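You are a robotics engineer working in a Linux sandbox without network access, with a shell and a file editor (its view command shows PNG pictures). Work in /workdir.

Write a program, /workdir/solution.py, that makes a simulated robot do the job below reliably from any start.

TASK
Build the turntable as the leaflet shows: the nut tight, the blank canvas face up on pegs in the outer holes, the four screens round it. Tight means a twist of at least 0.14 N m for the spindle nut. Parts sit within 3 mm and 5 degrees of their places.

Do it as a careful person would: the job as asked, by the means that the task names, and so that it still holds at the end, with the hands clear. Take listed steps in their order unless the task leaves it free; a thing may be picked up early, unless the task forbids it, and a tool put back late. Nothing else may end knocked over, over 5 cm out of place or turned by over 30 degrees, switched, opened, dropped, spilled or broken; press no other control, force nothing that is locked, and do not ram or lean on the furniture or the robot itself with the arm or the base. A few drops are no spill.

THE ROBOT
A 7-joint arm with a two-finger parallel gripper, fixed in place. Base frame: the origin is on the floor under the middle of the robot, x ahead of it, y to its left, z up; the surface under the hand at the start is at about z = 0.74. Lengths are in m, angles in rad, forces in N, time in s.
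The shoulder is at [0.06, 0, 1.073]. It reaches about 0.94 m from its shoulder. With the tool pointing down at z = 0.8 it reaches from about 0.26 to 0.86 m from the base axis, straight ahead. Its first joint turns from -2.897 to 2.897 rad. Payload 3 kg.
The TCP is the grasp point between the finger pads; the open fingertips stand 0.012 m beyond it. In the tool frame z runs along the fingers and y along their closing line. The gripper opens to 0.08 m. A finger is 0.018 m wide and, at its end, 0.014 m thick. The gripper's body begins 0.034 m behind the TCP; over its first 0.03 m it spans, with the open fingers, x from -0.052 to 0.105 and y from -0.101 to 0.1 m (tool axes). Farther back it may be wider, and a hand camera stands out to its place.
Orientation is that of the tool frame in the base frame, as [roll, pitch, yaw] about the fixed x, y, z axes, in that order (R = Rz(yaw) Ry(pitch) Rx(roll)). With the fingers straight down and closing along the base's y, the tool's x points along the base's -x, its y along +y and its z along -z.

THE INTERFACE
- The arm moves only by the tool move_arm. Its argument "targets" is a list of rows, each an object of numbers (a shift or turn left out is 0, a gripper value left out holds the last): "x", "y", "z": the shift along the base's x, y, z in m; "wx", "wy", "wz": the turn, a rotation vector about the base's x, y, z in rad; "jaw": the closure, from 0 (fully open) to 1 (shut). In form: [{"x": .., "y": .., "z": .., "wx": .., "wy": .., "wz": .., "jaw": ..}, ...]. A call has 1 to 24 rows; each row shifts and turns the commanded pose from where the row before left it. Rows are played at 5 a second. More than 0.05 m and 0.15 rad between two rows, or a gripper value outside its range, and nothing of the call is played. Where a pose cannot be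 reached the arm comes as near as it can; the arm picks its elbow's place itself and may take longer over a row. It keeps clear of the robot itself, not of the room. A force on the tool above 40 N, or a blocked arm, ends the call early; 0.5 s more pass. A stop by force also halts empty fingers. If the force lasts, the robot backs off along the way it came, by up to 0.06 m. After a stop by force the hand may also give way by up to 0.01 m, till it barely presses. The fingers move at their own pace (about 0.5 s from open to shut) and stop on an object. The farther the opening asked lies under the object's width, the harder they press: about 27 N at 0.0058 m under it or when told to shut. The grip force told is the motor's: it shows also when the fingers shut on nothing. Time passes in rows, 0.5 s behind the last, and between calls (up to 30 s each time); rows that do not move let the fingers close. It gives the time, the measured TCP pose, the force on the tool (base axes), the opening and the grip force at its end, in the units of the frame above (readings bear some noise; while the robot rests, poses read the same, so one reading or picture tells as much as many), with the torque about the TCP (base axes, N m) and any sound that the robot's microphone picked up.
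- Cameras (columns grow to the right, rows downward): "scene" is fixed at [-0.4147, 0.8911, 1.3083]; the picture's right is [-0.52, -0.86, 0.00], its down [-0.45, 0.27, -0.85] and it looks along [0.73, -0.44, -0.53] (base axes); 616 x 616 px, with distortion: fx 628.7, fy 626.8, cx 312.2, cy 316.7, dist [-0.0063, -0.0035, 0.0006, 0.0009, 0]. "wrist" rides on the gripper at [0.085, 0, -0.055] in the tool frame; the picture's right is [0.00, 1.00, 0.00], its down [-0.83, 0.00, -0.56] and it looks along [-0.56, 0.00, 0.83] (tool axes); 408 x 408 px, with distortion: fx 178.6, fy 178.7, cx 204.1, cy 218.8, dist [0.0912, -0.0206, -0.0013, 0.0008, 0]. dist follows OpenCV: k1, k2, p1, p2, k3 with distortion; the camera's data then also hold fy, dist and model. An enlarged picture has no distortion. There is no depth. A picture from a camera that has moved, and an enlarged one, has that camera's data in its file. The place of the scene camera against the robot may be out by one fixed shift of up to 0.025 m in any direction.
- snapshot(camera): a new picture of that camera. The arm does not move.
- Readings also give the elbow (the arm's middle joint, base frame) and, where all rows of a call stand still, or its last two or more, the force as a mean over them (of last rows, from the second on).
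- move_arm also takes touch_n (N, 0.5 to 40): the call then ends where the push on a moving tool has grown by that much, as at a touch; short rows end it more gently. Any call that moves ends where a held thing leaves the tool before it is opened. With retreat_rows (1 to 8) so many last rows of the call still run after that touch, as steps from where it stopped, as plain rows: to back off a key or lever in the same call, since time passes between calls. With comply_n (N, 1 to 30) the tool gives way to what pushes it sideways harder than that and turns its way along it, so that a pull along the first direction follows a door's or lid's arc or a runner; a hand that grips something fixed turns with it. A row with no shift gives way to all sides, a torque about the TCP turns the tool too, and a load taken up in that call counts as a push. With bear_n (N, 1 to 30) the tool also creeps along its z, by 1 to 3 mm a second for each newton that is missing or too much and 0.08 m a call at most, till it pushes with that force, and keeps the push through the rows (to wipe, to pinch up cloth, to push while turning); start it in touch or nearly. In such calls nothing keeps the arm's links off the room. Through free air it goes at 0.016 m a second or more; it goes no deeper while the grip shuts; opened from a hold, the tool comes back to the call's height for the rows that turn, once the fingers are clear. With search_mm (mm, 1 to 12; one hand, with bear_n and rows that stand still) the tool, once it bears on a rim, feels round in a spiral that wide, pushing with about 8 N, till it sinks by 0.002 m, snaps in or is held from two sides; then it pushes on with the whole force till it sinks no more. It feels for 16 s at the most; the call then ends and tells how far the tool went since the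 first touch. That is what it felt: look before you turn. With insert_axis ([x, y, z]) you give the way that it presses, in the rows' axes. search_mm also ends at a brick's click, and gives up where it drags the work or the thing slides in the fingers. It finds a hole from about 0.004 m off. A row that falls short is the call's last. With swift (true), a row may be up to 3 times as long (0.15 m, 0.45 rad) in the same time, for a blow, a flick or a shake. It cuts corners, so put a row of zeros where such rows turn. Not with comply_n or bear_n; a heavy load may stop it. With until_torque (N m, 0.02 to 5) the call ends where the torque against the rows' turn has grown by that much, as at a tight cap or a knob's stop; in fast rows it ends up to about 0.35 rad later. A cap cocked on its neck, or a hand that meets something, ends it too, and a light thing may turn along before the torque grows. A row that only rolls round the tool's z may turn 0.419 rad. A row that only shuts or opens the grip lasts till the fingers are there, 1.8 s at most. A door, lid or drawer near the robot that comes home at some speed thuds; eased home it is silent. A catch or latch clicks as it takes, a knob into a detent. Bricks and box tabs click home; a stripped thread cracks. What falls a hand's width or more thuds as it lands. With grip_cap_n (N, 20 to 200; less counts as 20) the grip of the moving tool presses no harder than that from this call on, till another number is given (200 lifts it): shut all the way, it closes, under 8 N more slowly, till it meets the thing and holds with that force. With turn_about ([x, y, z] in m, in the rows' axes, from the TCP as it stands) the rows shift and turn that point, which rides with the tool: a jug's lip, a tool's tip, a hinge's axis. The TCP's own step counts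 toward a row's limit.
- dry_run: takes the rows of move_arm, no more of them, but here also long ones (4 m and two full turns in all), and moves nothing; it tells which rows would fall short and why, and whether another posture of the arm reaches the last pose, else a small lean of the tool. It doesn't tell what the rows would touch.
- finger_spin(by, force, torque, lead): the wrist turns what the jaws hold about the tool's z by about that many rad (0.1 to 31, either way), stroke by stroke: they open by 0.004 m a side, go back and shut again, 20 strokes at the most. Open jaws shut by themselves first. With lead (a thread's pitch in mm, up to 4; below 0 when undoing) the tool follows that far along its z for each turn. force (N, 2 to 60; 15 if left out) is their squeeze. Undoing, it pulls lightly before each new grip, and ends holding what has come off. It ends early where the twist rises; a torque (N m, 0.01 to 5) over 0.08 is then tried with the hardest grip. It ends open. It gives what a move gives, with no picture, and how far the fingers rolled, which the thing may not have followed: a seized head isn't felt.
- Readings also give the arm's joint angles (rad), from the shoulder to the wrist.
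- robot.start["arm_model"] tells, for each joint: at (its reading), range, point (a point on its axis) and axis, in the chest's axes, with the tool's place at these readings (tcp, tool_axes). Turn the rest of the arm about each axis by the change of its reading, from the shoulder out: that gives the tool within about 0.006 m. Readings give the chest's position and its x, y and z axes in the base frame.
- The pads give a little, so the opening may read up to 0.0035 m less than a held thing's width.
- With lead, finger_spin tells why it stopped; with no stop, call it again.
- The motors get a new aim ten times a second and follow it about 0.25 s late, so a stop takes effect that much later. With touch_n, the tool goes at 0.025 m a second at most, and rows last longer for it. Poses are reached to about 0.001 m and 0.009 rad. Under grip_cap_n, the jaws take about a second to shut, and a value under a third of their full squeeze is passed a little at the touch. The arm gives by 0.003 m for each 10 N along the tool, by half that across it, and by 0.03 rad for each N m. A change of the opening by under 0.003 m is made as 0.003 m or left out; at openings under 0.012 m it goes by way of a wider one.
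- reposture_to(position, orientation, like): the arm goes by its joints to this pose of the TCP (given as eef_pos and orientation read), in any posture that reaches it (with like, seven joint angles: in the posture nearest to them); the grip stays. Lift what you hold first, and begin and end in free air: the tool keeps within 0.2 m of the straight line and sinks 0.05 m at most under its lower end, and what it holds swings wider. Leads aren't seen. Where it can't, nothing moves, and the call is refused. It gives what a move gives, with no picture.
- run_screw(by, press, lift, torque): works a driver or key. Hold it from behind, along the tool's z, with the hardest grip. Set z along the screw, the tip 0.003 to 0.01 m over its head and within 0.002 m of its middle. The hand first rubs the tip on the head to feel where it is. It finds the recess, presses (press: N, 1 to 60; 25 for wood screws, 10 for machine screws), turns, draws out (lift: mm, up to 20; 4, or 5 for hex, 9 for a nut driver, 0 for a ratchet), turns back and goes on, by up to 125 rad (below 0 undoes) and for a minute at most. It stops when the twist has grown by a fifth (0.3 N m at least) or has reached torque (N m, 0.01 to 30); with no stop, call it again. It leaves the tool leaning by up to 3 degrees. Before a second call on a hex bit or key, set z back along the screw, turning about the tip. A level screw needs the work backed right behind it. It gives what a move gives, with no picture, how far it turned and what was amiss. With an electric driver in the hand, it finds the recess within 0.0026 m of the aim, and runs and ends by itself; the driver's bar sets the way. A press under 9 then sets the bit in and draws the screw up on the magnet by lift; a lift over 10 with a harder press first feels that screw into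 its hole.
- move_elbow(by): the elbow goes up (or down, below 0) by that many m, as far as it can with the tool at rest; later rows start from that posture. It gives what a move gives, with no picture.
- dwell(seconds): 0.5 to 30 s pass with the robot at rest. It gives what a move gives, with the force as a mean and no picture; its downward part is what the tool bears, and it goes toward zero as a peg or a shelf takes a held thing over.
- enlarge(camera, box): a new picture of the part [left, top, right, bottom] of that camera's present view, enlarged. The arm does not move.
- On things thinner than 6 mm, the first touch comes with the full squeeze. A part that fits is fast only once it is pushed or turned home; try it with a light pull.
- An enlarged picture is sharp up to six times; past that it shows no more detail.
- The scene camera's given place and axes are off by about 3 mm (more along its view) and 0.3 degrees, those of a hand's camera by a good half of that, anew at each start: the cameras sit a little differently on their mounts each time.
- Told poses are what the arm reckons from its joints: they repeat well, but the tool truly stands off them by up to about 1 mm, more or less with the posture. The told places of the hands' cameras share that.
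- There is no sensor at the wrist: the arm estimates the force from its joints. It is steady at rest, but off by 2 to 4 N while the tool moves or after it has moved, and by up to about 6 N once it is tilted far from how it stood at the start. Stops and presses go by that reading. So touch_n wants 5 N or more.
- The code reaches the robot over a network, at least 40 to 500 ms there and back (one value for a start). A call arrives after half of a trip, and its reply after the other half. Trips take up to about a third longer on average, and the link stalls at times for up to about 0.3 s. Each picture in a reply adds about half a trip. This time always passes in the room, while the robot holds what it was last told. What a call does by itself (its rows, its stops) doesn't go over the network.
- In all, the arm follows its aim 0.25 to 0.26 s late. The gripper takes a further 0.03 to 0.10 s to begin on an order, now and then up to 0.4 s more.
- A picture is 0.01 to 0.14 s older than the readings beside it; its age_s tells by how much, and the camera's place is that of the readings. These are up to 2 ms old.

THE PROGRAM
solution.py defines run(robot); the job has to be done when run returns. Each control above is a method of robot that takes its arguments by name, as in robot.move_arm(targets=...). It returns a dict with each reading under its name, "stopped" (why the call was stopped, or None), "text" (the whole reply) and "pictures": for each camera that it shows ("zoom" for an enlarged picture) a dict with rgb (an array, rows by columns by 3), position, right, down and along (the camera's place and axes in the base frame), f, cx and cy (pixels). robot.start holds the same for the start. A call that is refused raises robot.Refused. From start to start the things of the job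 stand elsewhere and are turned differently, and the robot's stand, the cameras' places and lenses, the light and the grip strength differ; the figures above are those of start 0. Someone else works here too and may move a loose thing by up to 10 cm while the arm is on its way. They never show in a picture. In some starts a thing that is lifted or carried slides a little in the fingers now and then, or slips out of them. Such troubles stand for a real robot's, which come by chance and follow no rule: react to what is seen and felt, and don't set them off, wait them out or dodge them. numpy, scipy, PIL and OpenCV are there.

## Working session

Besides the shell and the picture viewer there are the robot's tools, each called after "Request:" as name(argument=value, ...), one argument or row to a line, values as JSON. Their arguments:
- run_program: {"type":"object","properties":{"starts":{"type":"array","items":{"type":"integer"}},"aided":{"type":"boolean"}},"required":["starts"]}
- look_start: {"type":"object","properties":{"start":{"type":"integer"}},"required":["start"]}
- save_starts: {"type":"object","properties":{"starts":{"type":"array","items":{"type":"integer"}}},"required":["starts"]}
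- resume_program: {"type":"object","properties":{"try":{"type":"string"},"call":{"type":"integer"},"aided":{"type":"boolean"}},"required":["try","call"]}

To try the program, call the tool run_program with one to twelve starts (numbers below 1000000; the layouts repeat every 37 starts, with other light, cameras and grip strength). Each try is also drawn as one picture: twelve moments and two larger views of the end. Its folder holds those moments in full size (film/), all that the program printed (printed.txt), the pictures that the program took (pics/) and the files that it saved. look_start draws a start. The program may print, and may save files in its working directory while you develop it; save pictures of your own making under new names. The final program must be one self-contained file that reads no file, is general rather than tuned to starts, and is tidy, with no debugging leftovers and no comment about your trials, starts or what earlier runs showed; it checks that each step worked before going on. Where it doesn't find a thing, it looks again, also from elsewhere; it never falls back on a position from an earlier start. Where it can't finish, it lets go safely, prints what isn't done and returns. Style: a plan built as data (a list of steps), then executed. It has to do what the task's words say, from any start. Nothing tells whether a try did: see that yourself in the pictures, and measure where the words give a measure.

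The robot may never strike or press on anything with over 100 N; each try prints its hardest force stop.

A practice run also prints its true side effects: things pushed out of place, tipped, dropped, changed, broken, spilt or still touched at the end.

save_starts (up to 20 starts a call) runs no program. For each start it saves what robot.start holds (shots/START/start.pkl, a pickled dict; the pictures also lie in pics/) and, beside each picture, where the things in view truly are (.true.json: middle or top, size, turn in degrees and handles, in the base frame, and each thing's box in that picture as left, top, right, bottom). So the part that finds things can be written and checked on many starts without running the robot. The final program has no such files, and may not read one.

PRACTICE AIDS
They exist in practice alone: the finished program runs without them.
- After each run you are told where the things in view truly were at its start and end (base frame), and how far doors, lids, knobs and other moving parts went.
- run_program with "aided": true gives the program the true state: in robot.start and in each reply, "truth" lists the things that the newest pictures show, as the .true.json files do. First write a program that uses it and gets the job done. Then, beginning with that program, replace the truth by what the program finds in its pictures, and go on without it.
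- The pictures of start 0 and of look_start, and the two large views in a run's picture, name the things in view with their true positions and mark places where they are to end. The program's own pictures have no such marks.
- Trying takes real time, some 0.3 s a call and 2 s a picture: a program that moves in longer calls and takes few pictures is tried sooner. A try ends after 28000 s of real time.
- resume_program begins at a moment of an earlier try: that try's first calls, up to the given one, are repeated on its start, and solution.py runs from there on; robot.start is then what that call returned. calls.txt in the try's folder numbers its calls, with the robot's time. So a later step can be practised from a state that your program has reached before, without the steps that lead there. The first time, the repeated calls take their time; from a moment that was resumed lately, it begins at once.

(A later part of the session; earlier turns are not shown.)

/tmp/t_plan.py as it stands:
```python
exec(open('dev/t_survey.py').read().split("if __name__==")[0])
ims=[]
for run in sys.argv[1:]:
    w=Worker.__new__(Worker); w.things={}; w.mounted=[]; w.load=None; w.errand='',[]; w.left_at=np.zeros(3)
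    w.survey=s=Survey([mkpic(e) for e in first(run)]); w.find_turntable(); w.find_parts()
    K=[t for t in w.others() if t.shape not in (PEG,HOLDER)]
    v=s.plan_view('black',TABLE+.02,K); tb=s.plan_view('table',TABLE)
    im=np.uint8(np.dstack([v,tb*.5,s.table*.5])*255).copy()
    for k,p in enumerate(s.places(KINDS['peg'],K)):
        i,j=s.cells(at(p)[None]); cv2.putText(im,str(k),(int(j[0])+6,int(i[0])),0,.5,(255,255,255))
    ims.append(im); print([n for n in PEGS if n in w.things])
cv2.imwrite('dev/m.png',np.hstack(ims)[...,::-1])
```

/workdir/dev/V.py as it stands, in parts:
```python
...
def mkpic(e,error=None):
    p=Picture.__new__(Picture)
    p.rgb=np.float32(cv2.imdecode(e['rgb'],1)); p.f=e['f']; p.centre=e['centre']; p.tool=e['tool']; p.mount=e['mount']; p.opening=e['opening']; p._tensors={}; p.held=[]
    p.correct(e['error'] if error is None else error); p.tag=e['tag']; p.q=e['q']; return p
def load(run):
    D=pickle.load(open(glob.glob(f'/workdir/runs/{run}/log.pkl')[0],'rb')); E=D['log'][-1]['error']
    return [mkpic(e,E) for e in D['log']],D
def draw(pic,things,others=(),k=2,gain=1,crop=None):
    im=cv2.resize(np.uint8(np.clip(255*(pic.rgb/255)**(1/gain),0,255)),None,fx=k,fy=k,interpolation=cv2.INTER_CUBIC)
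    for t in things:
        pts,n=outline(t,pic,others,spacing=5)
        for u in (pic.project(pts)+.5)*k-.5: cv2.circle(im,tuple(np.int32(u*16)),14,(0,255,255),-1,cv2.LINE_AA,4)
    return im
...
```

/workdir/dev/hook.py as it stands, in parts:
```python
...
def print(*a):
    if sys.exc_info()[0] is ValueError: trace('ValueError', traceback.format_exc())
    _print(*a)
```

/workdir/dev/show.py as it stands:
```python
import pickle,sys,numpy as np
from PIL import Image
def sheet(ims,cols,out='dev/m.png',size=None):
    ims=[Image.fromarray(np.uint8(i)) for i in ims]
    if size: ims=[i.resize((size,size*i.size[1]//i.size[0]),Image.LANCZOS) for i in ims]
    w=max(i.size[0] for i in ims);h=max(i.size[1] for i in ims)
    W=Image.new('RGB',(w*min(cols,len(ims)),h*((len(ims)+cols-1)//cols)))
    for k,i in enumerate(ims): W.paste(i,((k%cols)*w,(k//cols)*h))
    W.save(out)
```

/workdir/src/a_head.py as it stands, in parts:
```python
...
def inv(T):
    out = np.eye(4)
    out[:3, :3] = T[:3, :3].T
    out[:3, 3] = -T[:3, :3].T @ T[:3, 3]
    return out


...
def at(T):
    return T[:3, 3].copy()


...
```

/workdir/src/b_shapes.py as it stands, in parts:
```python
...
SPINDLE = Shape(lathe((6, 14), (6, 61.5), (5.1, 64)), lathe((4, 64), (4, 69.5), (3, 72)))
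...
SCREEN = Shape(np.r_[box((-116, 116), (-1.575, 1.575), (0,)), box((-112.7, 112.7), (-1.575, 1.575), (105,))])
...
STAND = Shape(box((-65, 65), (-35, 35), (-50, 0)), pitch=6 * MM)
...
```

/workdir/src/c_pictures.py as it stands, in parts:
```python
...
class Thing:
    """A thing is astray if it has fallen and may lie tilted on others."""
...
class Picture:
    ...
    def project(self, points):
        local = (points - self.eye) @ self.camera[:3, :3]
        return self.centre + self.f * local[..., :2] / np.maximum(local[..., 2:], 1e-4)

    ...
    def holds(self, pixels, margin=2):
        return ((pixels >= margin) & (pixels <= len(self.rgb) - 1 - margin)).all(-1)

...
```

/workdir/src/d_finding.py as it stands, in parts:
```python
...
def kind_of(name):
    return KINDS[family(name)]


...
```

Request:
run_program(
  starts=[88,89,90,91,92,93,94,95,96,97,98,99],
  aided=true,
)

```text
start 88: the program ran to its end; ended at 1156 s after 757 calls; force stops 0; side effects: none; picture: runs/034_start88/film.png
truly, at the start (base frame, m): turntable base middle [0.288, 0.518, 0.776], turned 135.0 degrees; slide ring middle [0.336, 0.24, 0.746], turned 71.0 degrees; hub middle [0.424, 0.315, 0.756], turned -53.0 degrees; yellow arm middle [0.465, 0.249, 0.747], turned 42.0 degrees; orange arm middle [0.556, 0.209, 0.747], turned -108.0 degrees; brass collar middle [0.384, 0.37, 0.744], turned -22.0 degrees; canvas peg middle [0.494, 0.481, 0.763], turned 43.0 degrees; canvas peg middle [0.592, 0.457, 0.763], turned -10.0 degrees; canvas peg middle [0.69, 0.473, 0.763], turned -148.0 degrees; canvas peg middle [0.564, 0.07, 0.763], turned 117.0 degrees; blank canvas middle [0.108, 0.667, 0.798], turned -45.0 degrees; splash screen middle [-0.043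, 0.818, 0.799], turned 45.0 degrees; splash screen middle [-0.02, 0.795, 0.799], turned 45.0 degrees; splash screen middle [0.004, 0.771, 0.799], turned 45.0 degrees; splash screen middle [0.025, 0.75, 0.799], turned 45.0 degrees; spindle nut middle [0.653, 0.153, 0.748], turned -165.0 degrees
truly, at the end (base frame, m): turntable base middle [0.288, 0.518, 0.776], turned 135.0 degrees; yellow arm middle [0.287, 0.518, 0.787], turned 48.0 degrees; orange arm middle [0.288, 0.518, 0.787], turned -43.0 degrees; canvas peg middle [0.342, 0.578, 0.804], turned -15.0 degrees; canvas peg middle [0.23, 0.574, 0.804], turned -86.0 degrees; canvas peg middle [0.345, 0.463, 0.804], turned -130.0 degrees; canvas peg middle [0.233, 0.46, 0.804], turned 120.0 degrees; blank canvas middle [0.288, 0.519, 0.822], turned -133.0 degrees; splash screen middle [0.2, 0.431, 0.807], turned 135.0 degrees; splash screen middle [0.375, 0.431, 0.807], turned 45.0 degrees; splash screen middle [0.2, 0.606, 0.807], turned 45.0 degrees; splash screen middle [0.376, 0.606, 0.807], turned 135.0 degrees; leaflet middle [0.483, 0.701, 0.873], turned -41.0 degrees
peg 3 in an outer hole: the peg 3 is not where it was

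start 89: the program ran to its end; ended at 1035 s after 594 calls; force stops 0; side effects: none; picture: runs/034_start89/film.png
truly, at the start (base frame, m): turntable base middle [0.418, 0.549, 0.776], turned -43.0 degrees; slide ring middle [0.471, 0.228, 0.746], turned 36.0 degrees; hub middle [0.551, 0.163, 0.756], turned -154.0 degrees; yellow arm middle [0.651, 0.301, 0.747], turned -62.0 degrees; orange arm middle [0.713, 0.175, 0.747], turned -132.0 degrees; brass collar middle [0.589, 0.248, 0.744], turned 138.0 degrees; canvas peg middle [0.52, 0.366, 0.763], turned -4.0 degrees; canvas peg middle [0.665, 0.407, 0.772], turned -45.0 degrees; canvas peg middle [0.704, 0.368, 0.772], turned -45.0 degrees; canvas peg middle [0.662, 0.196, 0.763], turned -135.0 degrees; blank canvas middle [0.214, 0.702, 0.798], turned -45.0 degrees; splash screen middle [0.063, 0.853, 0.799], turned 45.0 degrees; splash screen middle [0.086, 0.831, 0.799], turned 45.0 degrees; splash screen middle [0.11, 0.807, 0.799], turned 45.0 degrees; splash screen middle [0.131, 0.786, 0.799], turned 45.0 degrees; spindle nut middle [0.597, 0.097, 0.748], turned 77.0 degrees
truly, at the end (base frame, m): turntable base middle [0.418, 0.549, 0.776], turned -43.0 degrees; yellow arm middle [0.419, 0.549, 0.787], turned -133.0 degrees; orange arm middle [0.419, 0.549, 0.787], turned -44.0 degrees; canvas peg middle [0.476, 0.493, 0.804], turned 14.0 degrees; canvas peg middle [0.362, 0.605, 0.804], turned 91.0 degrees; canvas peg middle [0.473, 0.607, 0.804], turned 1.0 degrees; canvas peg middle [0.363, 0.491, 0.804], turned -119.0 degrees; blank canvas middle [0.419, 0.549, 0.822], turned -134.0 degrees; splash screen middle [0.51, 0.465, 0.807], turned 47.0 degrees;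 splash screen middle [0.335, 0.458, 0.807], turned 137.0 degrees; splash screen middle [0.327, 0.633, 0.807], turned 47.0 degrees; splash screen middle [0.502, 0.64, 0.807], turned 137.0 degrees; leaflet middle [0.684, 0.678, 0.873], turned -39.0 degrees

start 90: the program ran to its end; ended at 1180 s after 797 calls; force stops 0; side effects: none; picture: runs/034_start90/film.png
truly, at the start (base frame, m): turntable base middle [0.401, 0.372, 0.776], turned -47.0 degrees; slide ring middle [0.714, 0.063, 0.746], turned -158.0 degrees; hub middle [0.552, 0.229, 0.756], turned -86.0 degrees; yellow arm middle [0.563, 0.121, 0.747], turned 47.0 degrees; orange arm middle [0.607, 0.091, 0.747], turned 45.0 degrees; brass collar middle [0.633, -0.067, 0.744], turned 86.0 degrees; canvas peg middle [0.592, 0.433, 0.763], turned 27.0 degrees; canvas peg middle [0.675, 0.42, 0.763], turned -80.0 degrees; canvas peg middle [0.759, 0.332, 0.763], turned 69.0 degrees; canvas peg middle [0.585, -0.044, 0.763], turned 139.0 degrees; blank canvas middle [0.214, 0.561, 0.798], turned -45.0 degrees; splash screen middle [0.063, 0.712, 0.799], turned 45.0 degrees; splash screen middle [0.086, 0.689, 0.799], turned 45.0 degrees; splash screen middle [0.11, 0.665, 0.799], turned 45.0 degrees; splash screen middle [0.131, 0.644, 0.799], turned 45.0 degrees; spindle nut middle [0.656, 0.024, 0.748], turned 133.0 degrees
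truly, at the end (base frame, m): turntable base middle [0.401, 0.372, 0.776], turned -47.0 degrees; yellow arm middle [0.401, 0.372, 0.787], turned 44.0 degrees; orange arm middle [0.4, 0.372, 0.787], turned 134.0 degrees; canvas peg middle [0.459, 0.428, 0.804], turned 26.0 degrees; canvas peg middle [0.345, 0.429, 0.804], turned -20.0 degrees; canvas peg middle [0.456, 0.314, 0.804], turned 174.0 degrees; canvas peg middle [0.344, 0.316, 0.804], turned 167.0 degrees; blank canvas middle [0.402, 0.372, 0.822], turned -136.0 degrees; splash screen middle [0.31, 0.287, 0.807], turned -47.0 degrees; splash screen middle [0.485, 0.281, 0.807], turned 42.0 degrees; splash screen middle [0.317, 0.464, 0.807], turned 43.0 degrees; splash screen middle [0.493, 0.455, 0.807], turned 133.0 degrees; leaflet middle [0.547, 0.706, 0.873], turned -54.0 degrees
yellow arm in the hub: the arm was the held thing left the tool; the commanded pose is now the measured one
collar on the cross: the arm was the held thing left the tool; the commanded pose is now the measured one
screen 1 in its slots: the screen 1 slid in the fingers

start 91: the program ran to its end; ended at 1256 s after 649 calls; force stops 0; side effects: none; picture: runs/034_start91/film.png
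truly, at the start (base frame, m): turntable base middle [0.32, 0.391, 0.776], turned -45.0 degrees; slide ring middle [0.616, 0.114, 0.746], turned 165.0 degrees; hub middle [0.673, 0.336, 0.756], turned 61.0 degrees; yellow arm middle [0.453, 0.177, 0.747], turned 42.0 degrees; orange arm middle [0.674, -0.004, 0.747], turned 36.0 degrees; brass collar middle [0.388, 0.214, 0.744], turned 88.0 degrees; canvas peg middle [0.497, 0.311, 0.763], turned -13.0 degrees; canvas peg middle [0.595, 0.265, 0.772], turned -45.0 degrees; canvas peg middle [0.574, 0.194, 0.763], turned 100.0 degrees; canvas peg middle [0.493, 0.093, 0.763], turned -165.0 degrees; blank canvas middle [0.144, 0.561, 0.798], turned -45.0 degrees; splash screen middle [-0.008, 0.712, 0.799], turned 45.0 degrees; splash screen middle [0.015, 0.689, 0.799], turned 45.0 degrees; splash screen middle [0.039, 0.665, 0.799], turned 45.0 degrees; splash screen middle [0.06, 0.644, 0.799], turned 45.0 degrees; spindle nut middle [0.542, 0.022, 0.748], turned 163.0 degrees
truly, at the end (base frame, m): turntable base middle [0.32, 0.391, 0.776], turned -45.0 degrees; yellow arm middle [0.32, 0.391, 0.787], turned 43.0 degrees; orange arm middle [0.32, 0.391, 0.787], turned 133.0 degrees; canvas peg middle [0.262, 0.337, 0.804], turned -105.0 degrees; canvas peg middle [0.375, 0.333, 0.804], turned -47.0 degrees; canvas peg middle [0.265, 0.449, 0.804], turned 143.0 degrees; canvas peg middle [0.378, 0.446, 0.804], turned -108.0 degrees; blank canvas middle [0.322, 0.392, 0.822], turned -137.0 degrees; splash screen middle [0.233, 0.303, 0.807], turned 135.0 degrees; splash screen middle [0.409, 0.304, 0.807], turned 45.0 degrees; splash screen middle [0.407, 0.479, 0.807], turned -45.0 degrees; splash screen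 middle [0.232, 0.479, 0.807], turned 45.0 degrees; leaflet middle [0.541, 0.62, 0.873], turned -34.0 degrees

start 92: the program ran to its end; ended at 1272 s after 689 calls; force stops 0; side effects: none; picture: runs/034_start92/film.png
truly, at the start (base frame, m): turntable base middle [0.254, 0.478, 0.776], turned -46.0 degrees; slide ring middle [0.46, 0.121, 0.746], turned -28.0 degrees; hub middle [0.438, 0.385, 0.756], turned -55.0 degrees; yellow arm middle [0.426, 0.258, 0.747], turned -147.0 degrees; orange arm middle [0.614, 0.181, 0.747], turned 140.0 degrees; brass collar middle [0.505, 0.203, 0.744], turned 130.0 degrees; canvas peg middle [0.441, 0.551, 0.763], turned 116.0 degrees; canvas peg middle [0.61, 0.45, 0.763], turned -27.0 degrees; canvas peg middle [0.612, 0.395, 0.752], turned -159.0 degrees; canvas peg middle [0.678, 0.496, 0.763], turned -59.0 degrees; blank canvas middle [0.108, 0.667, 0.798], turned -45.0 degrees; splash screen middle [-0.043, 0.818, 0.799], turned 45.0 degrees; splash screen middle [-0.02, 0.795, 0.799], turned 45.0 degrees; splash screen middle [0.004, 0.771, 0.799], turned 45.0 degrees; splash screen middle [0.025, 0.75, 0.799], turned 45.0 degrees; spindle nut middle [0.678, 0.359, 0.748], turned -24.0 degrees
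truly, at the end (base frame, m): turntable base middle [0.253, 0.478, 0.776], turned -46.0 degrees; yellow arm middle [0.254, 0.478, 0.787], turned -134.0 degrees; orange arm middle [0.254, 0.478, 0.787], turned 136.0 degrees; canvas peg middle [0.309, 0.536, 0.804], turned 118.0 degrees; canvas peg middle [0.311, 0.421, 0.804], turned 5.0 degrees; canvas peg middle [0.198, 0.42, 0.804], turned 101.0 degrees; canvas peg middle [0.197, 0.533, 0.804], turned -28.0 degrees; blank canvas middle [0.255, 0.477, 0.822], turned -134.0 degrees; splash screen middle [0.165, 0.391, 0.807], turned 134.0 degrees; splash screen middle [0.342, 0.564, 0.807], turned 134.0 degrees; splash screen middle [0.34, 0.389, 0.807], turned 44.0 degrees; splash screen middle [0.168, 0.567, 0.807], turned 44.0 degrees; leaflet middle [0.534, 0.739, 0.873], turned -50.0 degrees

start 93: the program did not end by itself; ended at 679 s after 454 calls; force stops 0; side effects: none; picture: runs/034_start93/film.png
truly, at the start (base frame, m): turntable base middle [0.27, 0.395, 0.776], turned 139.0 degrees; slide ring middle [0.6, 0.395, 0.746], turned 93.0 degrees; hub middle [0.446, 0.275, 0.756], turned 102.0 degrees; yellow arm middle [0.472, 0.178, 0.747], turned 36.0 degrees; orange arm middle [0.501, 0.126, 0.747], turned 45.0 degrees; brass collar middle [0.497, 0.041, 0.744], turned -94.0 degrees; canvas peg middle [0.435, 0.51, 0.763], turned -76.0 degrees; canvas peg middle [0.559, 0.301, 0.772], turned -45.0 degrees; canvas peg middle [0.583, 0.053, 0.763], turned 90.0 degrees; canvas peg middle [0.656, 0.296, 0.763], turned 177.0 degrees; blank canvas middle [0.108, 0.596, 0.798], turned -45.0 degrees; splash screen middle [-0.043, 0.747, 0.799], turned 45.0 degrees;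 splash screen middle [-0.02, 0.725, 0.799], turned 45.0 degrees; splash screen middle [0.004, 0.701, 0.799], turned 45.0 degrees; splash screen middle [0.025, 0.68, 0.799], turned 45.0 degrees; spindle nut middle [0.609, 0.16, 0.748], turned 140.0 degrees
truly, at the end (base frame, m): turntable base middle [0.27, 0.395, 0.776], turned 139.0 degrees; slide ring middle [0.27, 0.395, 0.76], turned 65.0 degrees; hub middle [0.27, 0.395, 0.782], turned 139.0 degrees; yellow arm middle [0.27, 0.394, 0.787], turned 48.0 degrees; orange arm middle [0.27, 0.395, 0.787], turned 138.0 degrees; brass collar middle [0.27, 0.394, 0.798], turned -90.0 degrees; canvas peg middle [0.323, 0.455, 0.804], turned -87.0 degrees; canvas peg middle [0.209, 0.448, 0.804], turned 93.0 degrees; canvas peg middle [0.329, 0.341, 0.804], turned -177.0 degrees; canvas peg middle [0.656, 0.296, 0.763], turned 177.0 degrees; blank canvas middle [0.108, 0.596, 0.798], turned -45.0 degrees; splash screen middle [-0.043, 0.747, 0.799], turned 45.0 degrees; splash screen middle [-0.02, 0.725, 0.799], turned 45.0 degrees; splash screen middle [0.004, 0.701, 0.799], turned 45.0 degrees; splash screen middle [0.025, 0.68, 0.799], turned 45.0 degrees; spindle nut middle [0.27, 0.395, 0.812], turned -111.0 degrees
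yellow arm in the hub: the yellow arm has left the fingers
collar on the cross: the arm was the held thing left the tool; the commanded pose is now the measured one

start 94: the program ran to its end; ended at 1100 s after 652 calls; force stops 0; side effects: none; picture: runs/034_start94/film.png
truly, at the start (base frame, m): turntable base middle [0.273, 0.405, 0.776], turned -45.0 degrees; slide ring middle [0.41, 0.265, 0.746], turned -64.0 degrees; hub middle [0.672, 0.39, 0.756], turned 34.0 degrees; yellow arm middle [0.456, 0.154, 0.747], turned 52.0 degrees; orange arm middle [0.65, 0.067, 0.747], turned -129.0 degrees; brass collar middle [0.509, 0.116, 0.744], turned -138.0 degrees; canvas peg middle [0.345, 0.147, 0.763], turned -21.0 degrees; canvas peg middle [0.586, 0.447, 0.763], turned -16.0 degrees; canvas peg middle [0.495, -0.003, 0.763], turned -29.0 degrees; canvas peg middle [0.71, 0.226, 0.763], turned -43.0 degrees; blank canvas middle [0.108, 0.596, 0.798], turned -45.0 degrees; splash screen middle [-0.043, 0.747, 0.799], turned 45.0 degrees; splash screen middle [-0.02, 0.725, 0.799], turned 45.0 degrees; splash screen middle [0.004, 0.701, 0.799], turned 45.0 degrees; splash screen middle [0.025, 0.68, 0.799], turned 45.0 degrees; spindle nut middle [0.528, 0.042, 0.748], turned -176.0 degrees
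truly, at the end (base frame, m): turntable base middle [0.273, 0.405, 0.776], turned -45.0 degrees; slide ring middle [0.273, 0.405, 0.76], turned -47.0 degrees; hub middle [0.274, 0.405, 0.782], turned 45.0 degrees; yellow arm middle [0.273, 0.405, 0.787], turned 135.0 degrees; orange arm middle [0.273, 0.405, 0.787], turned -135.0 degrees; canvas peg middle [0.329, 0.348, 0.804], turned 127.0 degrees; canvas peg middle [0.216, 0.462, 0.804], turned 14.0 degrees; canvas peg middle [0.216, 0.348, 0.804], turned 31.0 degrees; canvas peg middle [0.329, 0.462, 0.804], turned -104.0 degrees; blank canvas middle [0.273, 0.405, 0.822], turned -135.0 degrees; splash screen middle [0.184, 0.319, 0.807], turned 135.0 degrees; splash screen middle [0.361, 0.318, 0.807], turned 45.0 degrees; splash screen middle [0.186, 0.493, 0.807], turned 45.0 degrees; splash screen middle [0.361, 0.493, 0.807], turned 135.0 degrees; leaflet middle [0.437, 0.748, 0.873], turned -44.0 degrees
peg 2 in an outer hole: the peg 2 is not where it was

start 95: the program ran to its end; ended at 1048 s after 687 calls; force stops 0; side effects: none; picture: runs/034_start95/film.png
truly, at the start (base frame, m): turntable base middle [0.382, 0.532, 0.776], turned -47.0 degrees; slide ring middle [0.621, 0.048, 0.746], turned -22.0 degrees; hub middle [0.51, 0.376, 0.756], turned -58.0 degrees; yellow arm middle [0.509, 0.239, 0.747], turned 47.0 degrees; orange arm middle [0.708, 0.212, 0.747], turned -31.0 degrees; brass collar middle [0.498, 0.14, 0.744], turned 5.0 degrees; canvas peg middle [0.282, 0.341, 0.763], turned -81.0 degrees; canvas peg middle [0.4, 0.299, 0.763], turned -178.0 degrees; canvas peg middle [0.645, 0.507, 0.763], turned 139.0 degrees; canvas peg middle [0.561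, 0.127, 0.763], turned -168.0 degrees; blank canvas middle [0.179, 0.667, 0.798], turned -45.0 degrees; splash screen middle [0.028, 0.818, 0.799], turned 45.0 degrees; splash screen middle [0.05, 0.795, 0.799], turned 45.0 degrees; splash screen middle [0.074, 0.771, 0.799], turned 45.0 degrees; splash screen middle [0.095, 0.75, 0.799], turned 45.0 degrees; spindle nut middle [0.571, 0.201, 0.748], turned -9.0 degrees
truly, at the end (base frame, m): turntable base middle [0.382, 0.532, 0.776], turned -47.0 degrees; yellow arm middle [0.382, 0.531, 0.787], turned 42.0 degrees; orange arm middle [0.382, 0.531, 0.787], turned 133.0 degrees; canvas peg middle [0.323, 0.478, 0.804], turned -84.0 degrees; canvas peg middle [0.436, 0.472, 0.804], turned -121.0 degrees; canvas peg middle [0.328, 0.59, 0.804], turned 152.0 degrees; canvas peg middle [0.441, 0.585, 0.804], turned 175.0 degrees; blank canvas middle [0.382, 0.531, 0.822], turned -137.0 degrees; splash screen middle [0.292, 0.446, 0.807], turned 133.0 degrees; splash screen middle [0.472, 0.617, 0.807], turned 133.0 degrees; splash screen middle [0.467, 0.441, 0.807], turned 43.0 degrees; splash screen middle [0.297, 0.622, 0.807], turned 43.0 degrees; leaflet middle [0.54, 0.755, 0.873], turned -45.0 degrees
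slide ring on the spindle: the arm was the held thing left the tool; the commanded pose is now the measured one

start 96: the program ran to its end; ended at 958 s after 615 calls; force stops 0; side effects: none; picture: runs/034_start96/film.png
truly, at the start (base frame, m): turntable base middle [0.386, 0.441, 0.776], turned -41.0 degrees; slide ring middle [0.447, 0.131, 0.746], turned 10.0 degrees; hub middle [0.523, 0.262, 0.756], turned -9.0 degrees; yellow arm middle [0.823, 0.301, 0.747], turned -14.0 degrees; orange arm middle [0.578, 0.079, 0.747], turned 28.0 degrees; brass collar middle [0.616, -0.018, 0.744], turned 127.0 degrees; canvas peg middle [0.383, 0.179, 0.763], turned -5.0 degrees; canvas peg middle [0.63, 0.301, 0.772], turned -45.0 degrees; canvas peg middle [0.667, 0.168, 0.752], turned 136.0 degrees; canvas peg middle [0.81, 0.162, 0.763], turned -110.0 degrees; blank canvas middle [0.179, 0.596, 0.798], turned -45.0 degrees; splash screen middle [0.028, 0.747, 0.799], turned 45.0 degrees; splash screen middle [0.05, 0.725, 0.799], turned 45.0 degrees; splash screen middle [0.074, 0.701, 0.799], turned 45.0 degrees; splash screen middle [0.095, 0.68, 0.799], turned 45.0 degrees; spindle nut middle [0.732, 0.113, 0.748], turned -25.0 degrees
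truly, at the end (base frame, m): turntable base middle [0.386, 0.441, 0.776], turned -41.0 degrees; yellow arm middle [0.386, 0.441, 0.787], turned 49.0 degrees; orange arm middle [0.386, 0.441, 0.787], turned 138.0 degrees; canvas peg middle [0.333, 0.381, 0.804], turned -91.0 degrees; canvas peg middle [0.438, 0.502, 0.804], turned 4.0 degrees; canvas peg middle [0.445, 0.387, 0.804], turned 48.0 degrees; canvas peg middle [0.326, 0.495, 0.804], turned -47.0 degrees; blank canvas middle [0.387, 0.442, 0.822], turned -131.0 degrees; splash screen middle [0.304, 0.347, 0.807], turned 139.0 degrees; splash screen middle [0.48, 0.361, 0.807], turned 49.0 degrees; splash screen middle [0.292, 0.523, 0.807], turned 49.0 degrees; splash screen middle [0.466, 0.536, 0.807], turned -41.0 degrees; leaflet middle [0.614, 0.647, 0.873], turned -42.0 degrees

start 97: the program ran to its end; ended at 1115 s after 681 calls; force stops 0; side effects: none; picture: runs/034_start97/film.png
truly, at the start (base frame, m): turntable base middle [0.553, 0.2, 0.776], turned -90.0 degrees; slide ring middle [0.517, -0.023, 0.746], turned -147.0 degrees; hub middle [0.598, 0.0, 0.756], turned 103.0 degrees; yellow arm middle [0.491, -0.134, 0.747], turned -3.0 degrees; orange arm middle [0.507, -0.262, 0.747], turned -42.0 degrees; brass collar middle [0.394, -0.04, 0.744], turned -173.0 degrees; canvas peg middle [0.734, 0.066, 0.763], turned 68.0 degrees; canvas peg middle [0.751, -0.042, 0.763], turned 171.0 degrees; canvas peg middle [0.703, -0.073, 0.763], turned 20.0 degrees; canvas peg middle [0.747, -0.174, 0.763], turned -125.0 degrees; blank canvas middle [0.548, 0.445, 0.798], turned -90.0 degrees; splash screen middle [0.548, 0.659, 0.799], turned 0.0 degrees;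 splash screen middle [0.548, 0.627, 0.799], turned 0.0 degrees; splash screen middle [0.548, 0.593, 0.799], turned 0.0 degrees; splash screen middle [0.548, 0.563, 0.799], turned 0.0 degrees; spindle nut middle [0.743, -0.292, 0.748], turned 136.0 degrees
truly, at the end (base frame, m): turntable base middle [0.553, 0.2, 0.776], turned -90.0 degrees; yellow arm middle [0.553, 0.2, 0.787], turned 2.0 degrees; orange arm middle [0.553, 0.201, 0.787], turned 92.0 degrees; canvas peg middle [0.633, 0.203, 0.804], turned 85.0 degrees; canvas peg middle [0.554, 0.121, 0.804], turned -66.0 degrees; canvas peg middle [0.473, 0.198, 0.804], turned 37.0 degrees; canvas peg middle [0.551, 0.28, 0.804], turned -153.0 degrees; blank canvas middle [0.553, 0.201, 0.822], turned -178.0 degrees; splash screen middle [0.553, 0.076, 0.807], turned 0.0 degrees; splash screen middle [0.554, 0.324, 0.807], turned 0.0 degrees; splash screen middle [0.677, 0.201, 0.807], turned 90.0 degrees; splash screen middle [0.429, 0.2, 0.807], turned -90.0 degrees; leaflet middle [0.904, 0.137, 0.873], turned -85.0 degrees
collar on the cross: the collar is not where it was

start 98: the program ran to its end; ended at 1195 s after 706 calls; force stops 0; side effects: none; picture: runs/034_start98/film.png
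truly, at the start (base frame, m): turntable base middle [0.51, 0.006, 0.776], turned -89.0 degrees; slide ring middle [0.348, -0.179, 0.746], turned -72.0 degrees; hub middle [0.439, -0.242, 0.756], turned -90.0 degrees; yellow arm middle [0.465, -0.343, 0.747], turned 2.0 degrees; orange arm middle [0.435, -0.419, 0.747], turned 175.0 degrees; brass collar middle [0.528, -0.23, 0.744], turned -89.0 degrees; canvas peg middle [0.493, -0.177, 0.763], turned -124.0 degrees; canvas peg middle [0.357, -0.291, 0.763], turned 0.0 degrees; canvas peg middle [0.78, -0.336, 0.763], turned -89.0 degrees; canvas peg middle [0.602, -0.482, 0.763], turned 173.0 degrees; blank canvas middle [0.498, 0.245, 0.798], turned -90.0 degrees; splash screen middle [0.498, 0.459, 0.799], turned 0.0 degrees; splash screen middle [0.498, 0.427, 0.799], turned 0.0 degrees; splash screen middle [0.498, 0.393, 0.799], turned 0.0 degrees; splash screen middle [0.498, 0.363, 0.799], turned 0.0 degrees; spindle nut middle [0.363, -0.481, 0.748], turned -84.0 degrees
truly, at the end (base frame, m): turntable base middle [0.51, 0.006, 0.776], turned -89.0 degrees; yellow arm middle [0.51, 0.006, 0.787], turned 1.0 degrees; orange arm middle [0.51, 0.006, 0.787], turned -90.0 degrees; canvas peg middle [0.59, 0.007, 0.804], turned -153.0 degrees; canvas peg middle [0.51, -0.074, 0.804], turned 61.0 degrees; canvas peg middle [0.509, 0.086, 0.804], turned 16.0 degrees; canvas peg middle [0.43, 0.005, 0.804], turned 99.0 degrees; blank canvas middle [0.511, 0.006, 0.822], turned -179.0 degrees; splash screen middle [0.386, 0.005, 0.807], turned 91.0 degrees; splash screen middle [0.512, -0.118, 0.807], turned 1.0 degrees; splash screen middle [0.51, 0.13, 0.807], turned 1.0 degrees; splash screen middle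 [0.633, 0.008, 0.807], turned -89.0 degrees; leaflet middle [0.806, 0.126, 0.873], turned -86.0 degrees
screen 2 in its slots: the screen 2 has left the fingers

start 99: the program ran to its end; ended at 1038 s after 569 calls; force stops 0; side effects: none; picture: runs/034_start99/film.png
truly, at the start (base frame, m): turntable base middle [0.285, 0.497, 0.776], turned -45.0 degrees; slide ring middle [0.184, 0.35, 0.746], turned -42.0 degrees; hub middle [0.448, 0.351, 0.756], turned 154.0 degrees; yellow arm middle [0.375, 0.216, 0.747], turned -82.0 degrees; orange arm middle [0.576, 0.245, 0.747], turned 127.0 degrees; brass collar middle [0.512, 0.067, 0.744], turned -16.0 degrees; canvas peg middle [0.608, 0.458, 0.763], turned -89.0 degrees; canvas peg middle [0.658, 0.44, 0.763], turned -136.0 degrees; canvas peg middle [0.598, 0.333, 0.772], turned -45.0 degrees; canvas peg middle [0.58, 0.284, 0.752], turned 7.0 degrees; blank canvas middle [0.108, 0.667, 0.798], turned -45.0 degrees; splash screen middle [-0.043, 0.818, 0.799], turned 45.0 degrees; splash screen middle [-0.02, 0.795, 0.799], turned 45.0 degrees; splash screen middle [0.004, 0.771, 0.799], turned 45.0 degrees; splash screen middle [0.025, 0.75, 0.799], turned 45.0 degrees; spindle nut middle [0.474, 0.145, 0.748], turned -30.0 degrees
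truly, at the end (base frame, m): turntable base middle [0.285, 0.497, 0.776], turned -45.0 degrees; slide ring middle [0.285, 0.497, 0.76], turned -42.0 degrees; hub middle [0.285, 0.497, 0.782], turned 137.0 degrees; yellow arm middle [0.285, 0.497, 0.787], turned -43.0 degrees; orange arm middle [0.285, 0.497, 0.787], turned 46.0 degrees; brass collar middle [0.285, 0.497, 0.798], turned 59.0 degrees; canvas peg middle [0.344, 0.443, 0.804], turned -58.0 degrees; canvas peg middle [0.23, 0.439, 0.804], turned -121.0 degrees; canvas peg middle [0.227, 0.552, 0.804], turned 92.0 degrees; canvas peg middle [0.591, 0.286, 0.752], turned 7.0 degrees; blank canvas middle [0.108, 0.667, 0.798], turned -45.0 degrees; splash screen middle [-0.043, 0.818, 0.799], turned 45.0 degrees; splash screen middle [-0.02, 0.795, 0.799], turned 45.0 degrees; splash screen middle [0.004, 0.771, 0.799], turned 45.0 degrees; splash screen middle [0.025, 0.75, 0.799], turned 45.0 degrees; spindle nut middle [0.285, 0.497, 0.812], turned 18.0 degrees
peg 4 in an outer hole: there is no way to take the peg 4
peg 4 in an outer hole: there is no way to take the peg 4
peg 4 in an outer hole: there is no way to take the peg 4
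peg 4 in an outer hole: there is no way to take the peg 4
peg 4 in an outer hole: there is no way to take the peg 4
Not done: peg 4 in an outer hole; cross square to the base; canvas on the pegs; canvas between the cones; cross still square; find the screens; screen 1 in its slots; screen 2 in its slots; screen 3 in its slots; screen 4 in its slots; last look
```

```bash
cd /workdir; ls -la runs/034_start93; cat runs/034_start93/printed.txt; tail -8 runs/034_start93/calls.txt; free -m; dmesg 2>/dev/null | tail -5; ls -la --time-style=full-iso runs/034_start9[2-5]/printed.txt; grep -h cpu runs/034*/trace.txt | tr '\n' ';'; tail -32 runs/034_start99/trace.txt | cut -c1-220
```

```text
total 1148
drwxr-xr-x   4 agent agent    4096 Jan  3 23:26 .
drwxr-xr-x 116 agent agent    4096 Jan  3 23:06 ..
-rw-r--r--   1 agent agent    9337 Jan  1  1970 calls.txt
drwxr-xr-x   2 agent agent    4096 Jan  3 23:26 film
-rw-r--r--   1 agent agent 1027333 Jan  1  1970 film.png
drwxr-xr-x   2 agent agent   16384 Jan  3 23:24 pics
-rw-r--r--   1 agent agent     165 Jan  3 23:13 printed.txt
-rw-r--r--   1 agent agent  101828 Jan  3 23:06 solution.py
yellow arm in the hub: the yellow arm has left the fingers
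collar on the cross: the arm was the held thing left the tool; the commanded pose is now the measured one
447 659.5 s move_arm
448 661.2 s move_arm
449 662.2 s move_arm
450 663.4 s move_arm
451 664.8 s move_arm
452 666.0 s move_arm
453 666.0 s enlarge
454 679.0 s move_arm
               total        used        free      shared  buff/cache   available
Mem:            3984         348        3650          13         220        3636
Swap:              0           0           0
-rw-r--r-- 1 agent agent   0 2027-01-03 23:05:50.495665597 +0000 runs/034_start92/printed.txt
-rw-r--r-- 1 agent agent 165 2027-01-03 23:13:21.128045098 +0000 runs/034_start93/printed.txt
-rw-r--r-- 1 agent agent  54 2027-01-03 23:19:11.595694877 +0000 runs/034_start94/printed.txt
-rw-r--r-- 1 agent agent 112 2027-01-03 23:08:56.251672387 +0000 runs/034_start95/printed.txt
1153.6 c757 cpu 157.568124769;1031.4 c594 cpu 118.536956878;1178.2 c797 cpu 182.51036900699998;1251.3 c649 cpu 144.55833377;1267.9 c689 cpu 125.67932752499999;1096.7 c652 cpu 175.89228093399998;1046.0 c687 cpu 150.895309284; 955.3 c615 cpu 138.865555971;1111.6 c681 cpu 159.379156422;1191.2 c706 cpu 157.259754513;1038.2 c569 cpu 186.724054987; 716.6 c378 follow p136 by -0.5 off base 1.6 err 0.4
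 716.6 c378 aim orange arm p136 sh 0.62 d [ 0.3 -0.2  0.3] [ 0.   0.  -0.3] at [0.2851 0.4968 0.7803] | true-est [-0.1  0.2 -0.3] tilt 0
 716.6 c378 aim orange arm p136 sh 0.62 d [ 0.3 -0.2  0.3] [ 0.   0.  -0.3] at [0.2851 0.4968 0.7803] | true-est [-0.1  0.2 -0.3] tilt 0
 720.4 c380 see_load peg 3 p137 sh 0.54 d [-0. -0.  0.] [0. 0. 0.] at [0.2297 0.4394 0.8265] | true-est [ 0.3 -0.4 -0.1] tilt 0
 720.4 c381 aim orange arm p138 sh 0.62 d [ 0.1 -0.3  0.1] [ 0.  -0.  -0.3] at [0.2853 0.4967 0.7801] | true-est [-0.3  0.3 -0.1] tilt 0
 729.6 c386 lower left -1.4
 735.6 c391 sits peg 3 p139 sh 0.64 d [ 0.3  0.  -0.2] [-0.1  0.1  0. ] at [0.23   0.4392 0.8038] | true-est [-0.  -0.2 -0.4] tilt 0
 764.2 c425 follow p141 by 1.0 off base 1.9 err 0.0
 764.2 c425 look_over_table leaflet[0.402 0.713] holder[0.58  0.351] rack[-0.009  0.785] stand[0.109 0.667] canvas[0.109 0.667] peg 4(L)[0.591 0.286]
 806.1 c432 measure_base base p167 sh 0.81 d [-0.2  0.2  0. ] [-0. -0. -0.] at [0.285  0.4967 0.74  ] | true-est [-0.   0.3  3.5] tilt 0
 806.1 c432 measure_base base p167 sh 0.81 d [-0.2  0.2  0. ] [-0. -0. -0.] at [0.285  0.4967 0.74  ] | true-est [-0.   0.3  3.5] tilt 0
 806.1 c432 measure_base base p167 sh 0.81 d [-0.  0.  0.] [ 0. -0. -0.] at [0.285  0.4967 0.74  ] | true-est [-0.   0.3  3.5] tilt 0
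 813.0 c435 follow p168 by -0.0 off base 1.9 err 0.0
 854.3 c469 follow p180 by -0.0 off base 1.9 err 0.0
 854.3 c469 look_over_table leaflet[0.402 0.713] holder[0.58  0.351] rack[-0.009  0.785] stand[0.109 0.667] canvas[0.109 0.667] peg 4(L)[0.591 0.286]
 879.9 c476 measure_base base p196 sh 0.81 d [0.  0.1 0. ] [-0. -0. -0.] at [0.285  0.4967 0.74  ] | true-est [0.  0.3 3.5] tilt 0
 879.9 c476 measure_base base p196 sh 0.81 d [0.  0.1 0. ] [-0. -0. -0.] at [0.285  0.4967 0.74  ] | true-est [0.  0.3 3.5] tilt 0
 879.9 c476 measure_base base p196 sh 0.81 d [0. 0. 0.] [ 0. -0. -0.] at [0.285  0.4967 0.74  ] | true-est [0.  0.3 3.5] tilt 0
 886.5 c479 follow p197 by -0.0 off base 1.9 err 0.1
 923.9 c513 follow p207 by -0.0 off base 1.9 err 0.1
 923.9 c513 look_over_table leaflet[0.402 0.713] holder[0.58  0.351] rack[-0.009  0.785] stand[0.109 0.667] canvas[0.109 0.667] peg 4(L)[0.591 0.286]
 951.0 c520 measure_base base p225 sh 0.81 d [ 0.1 -0.1  0. ] [-0. -0. -0.] at [0.2851 0.4967 0.74  ] | true-est [-0.1  0.3  3.5] tilt 0
 951.0 c520 measure_base base p225 sh 0.81 d [ 0.1 -0.1  0. ] [-0. -0. -0.] at [0.2851 0.4967 0.74  ] | true-est [-0.1  0.3  3.5] tilt 0
 951.0 c520 measure_base base p225 sh 0.81 d [-0. -0.  0.] [ 0. -0.  0.] at [0.2851 0.4967 0.74  ] | true-est [-0.1  0.3  3.5] tilt 0
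 958.2 c523 follow p226 by -0.0 off base 1.9 err 0.1
 997.4 c557 follow p230 by -0.5 off base 1.4 err 0.6
 997.4 c557 look_over_table leaflet[0.402 0.713] holder[0.58  0.351] rack[-0.009  0.785] stand[0.109 0.667] canvas[0.109 0.667] peg 4(L)[0.591 0.286]
1024.7 c564 measure_base base p254 sh 0.82 d [0.2 0.  0. ] [-0. -0. -0.] at [0.2852 0.4968 0.74  ] | true-est [-0.2  0.2  3.5] tilt 0
1024.7 c564 measure_base base p254 sh 0.82 d [0.2 0.  0. ] [-0. -0. -0.] at [0.2852 0.4968 0.74  ] | true-est [-0.2  0.2  3.5] tilt 0
1024.7 c564 measure_base base p254 sh 0.82 d [ 0. -0.  0.] [ 0. -0.  0.] at [0.2852 0.4968 0.74  ] | true-est [-0.2  0.2  3.5] tilt 0
1031.4 c567 follow p255 by 0.5 off base 1.9 err 0.1
1038.2 c569 cpu 186.724054987
```

```bash
cd /workdir && cat > /tmp/t99.py <<'E'
exec(open('dev/V.py').read())
D=pickle.load(open('runs/034_start99/log.pkl','rb'))
SH = lambda n: {'spindle': SPINDLE, 'stand': STAND, 'screen': SCREEN}.get(n.rstrip(' 1234')) or kind_of(n).shape
T={n:Thing(n,SH(n),P) for n,P in D['things']}; peg=T['peg 4']
print(peg.pose, inv(T['holder'].pose)@peg.pose)
ims=[]
for n in list(range(4,28))+list(range(len(D['log'])-30,len(D['log']))):
    p=mkpic(D['log'][n])
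    if p.holds(p.project(at(peg.pose)[None]),40)[0]: ims.append(draw(p,[peg,T['holder']],k=1))
cv2.imwrite('dev/m.png',np.hstack(ims[:4])[...,::-1])
E
python /tmp/t99.py; grep -n "peg 4\|take \|aside" runs/034_start99/trace.txt | cut -c1-200 | head -20; ls runs/034_start99; head -c 1500 dev/t_plan.py
```

```text
[[-0.      0.9937  0.1123  0.591 ]
 [ 0.      0.1123 -0.9937  0.2862]
 [-1.      0.     -0.      0.752 ]
 [ 0.      0.      0.      1.    ]] [[ 0.     -0.6239 -0.7815 -0.0539]
 [-0.     -0.7815  0.6239  0.038 ]
 [-1.     -0.     -0.      0.012 ]
 [ 0.      0.      0.      1.    ]]
2:  76.6 c73 look_over_table leaflet[0.402 0.713] holder[0.58  0.351] rack[-0.009  0.785] stand[0.109 0.667] canvas[0.109 0.667] yellow arm[0.376 0.216] orange arm[0.576 0.245] hub[0.448 0.351] slide 
12: 119.6 c92 take slide ring lean 0 cost 1.0 w 0.0413 F 22.8
22: 150.6 c112 check_neighbours peg 4 p64 sh 0.71 d [ 0.  -0.2 -0. ] [0.  0.  3.4] at [0.5802 0.284  0.752 ] | true-est [-0.2  0.6  0. ] tilt 90
23: 150.6 c112 check_neighbours peg 4 p64 sh 0.72 d [ 0.  -0.2 -0. ] [0.  0.  3.5] at [0.5802 0.284  0.752 ] | true-est [-0.2  0.6  0. ] tilt 90
30: 169.1 c126 take hub lean 0 cost 0.2 w 0.0581 F 23.1
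49: 222.4 c162 take yellow arm lean -12 cost 0.7 w 0.0238 F 22.8
61: 250.7 c180 check_neighbours peg 4 p82 sh 0.75 d [ 0.5  0.3 -0. ] [-0.  -0.   0.1] at [0.5797 0.2844 0.752 ] | true-est [0.3 0.2 0. ] tilt 90
62: 250.7 c180 check_neighbours peg 4 p82 sh 0.73 d [ 0.5  0.4 -0. ] [-0.  -0.  -0.3] at [0.5797 0.2844 0.752 ] | true-est [0.3 0.2 0. ] tilt 90
69: 272.9 c197 take orange arm lean 0 cost 0.2 w 0.0235 F 23.7
86: 323.9 c230 take collar lean 0 cost 0.3 w 0.0266 F 22.8
95: 355.6 c250 check_neighbours peg 4 p100 sh 0.22 d [ 0.9 -0.7  0. ] [-0.  -0.  -1.1] at [0.5803 0.2854 0.752 ] | true-est [10.7  1.2 -0. ] tilt 90
96: 355.6 c250 check_neighbours peg 4 p100 sh 0.25 d [-1.3 -6.1  0.1] [-0.  -0.   0.7] at [0.5859 0.2844 0.7521] | true-est [ 5.   2.2 -0.1] tilt 90
103: 366.2 c258 take nut lean 0 cost 0.4 w 0.0286 F 22.5
128: 572.7 c294 take peg 1 lean 0 cost 0.2 w 0.023 F 23.8
139: 616.8 c315 check_neighbours peg 4 p122 sh 0.25 d [ 1.2 -0.2 -0. ] [ 0.   0.  -2.3] at [0.5859 0.2856 0.752 ] | true-est [5. 1. 0.] tilt 90
140: 616.8 c315 check_neighbours peg 4 p122 sh 0.72 d [ 1.2 -5.3 -0. ] [-0.  -0.  -1.2] at [0.591  0.2862 0.752 ] | true-est [-0.   0.4  0. ] tilt 90
147: 633.4 c328 take peg 2 lean 0 cost 2.4 w 0.023 F 23.0
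162: 707.8 c372 take peg 3 lean 0 cost 0.4 w 0.023 F 23.4
172: 764.2 c425 look_over_table leaflet[0.402 0.713] holder[0.58  0.351] rack[-0.009  0.785] stand[0.109 0.667] canvas[0.109 0.667] peg 4(L)[0.591 0.286]
178: 854.3 c469 look_over_table leaflet[0.402 0.713] holder[0.58  0.351] rack[-0.009  0.785] stand[0.109 0.667] canvas[0.109 0.667] peg 4(L)[0.591 0.286]
calls.txt
film
film.png
log.pkl
pics
printed.txt
solution.py
trace.txt
exec(open('dev/V.py').read())
NM={'turntable base':'base','blank canvas':'canvas','spindle nut':'nut','brass collar':'collar','canvas peg':'peg','splash screen':'screen'}
def world(s):
    st=pickle.load(open(f'shots/{s}/start.pkl','rb')); T=truths(s); W={}; n={}
    for t in T:
        t.name=NM.get(t.name,t.name)
        if t.name in('peg','screen'): n[t.name]=n.get(t.name,0)+1; t.name+=f' {n[t.name]}'
        W[t.name]=t
    cv=W['canvas']; ty=0 if abs(wrap(yaw_of(cv.pose),np.pi/2))<.3 else np.pi/4
    F=flat(*at(cv.pose)[:2],TABLE,ty); cv.pose=F@shift(z=.05)
    W['holder']=Thing('holder',HOLDER,F@flat(.11,-.555,0,np.pi/2)); W['stand']=Thing('stand',STAND,cv.pose)
    W['leaflet']=Thing('leaflet',LEAFLET,F@flat(.245,-.24,0,-np.pi/2))
    if os.path.exists(f'/tmp/known{s}.pkl'):
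        K=pickle.load(open(f'/tmp/known{s}.pkl','rb')); W['leaflet'].pose=dict(K)['leaflet']
        for t in W.values():
            if t.shape is PEG and lies(t):
                p=min((p for n_,p in K if n_=='peg'),key=lambda p:np.linalg.norm(at(p)-at(t.pose)))
                if p[:3,2]@t.pose[:3,2]<0: t.pose=t.pose@turn(y=np.pi)
    W['base'].pose=moved_to(W['base'].pose,(*at(W['base'].pose)[:2],TABLE))
    W['spindle']=Thing('spindle',SPINDLE,W['base'].pose)
    return st,W
if __name__=='__main__':
  for s in map(int,sys.argv[1:]):
    st,W=world(s); ch=Chain(st); q=np.array(st['joint angles']); B=W['base'].pose; out=[]; t0=time.time()
    holes=[B@turn(z=k*np.pi/2)@shift(.08,0,.064) for k in
```

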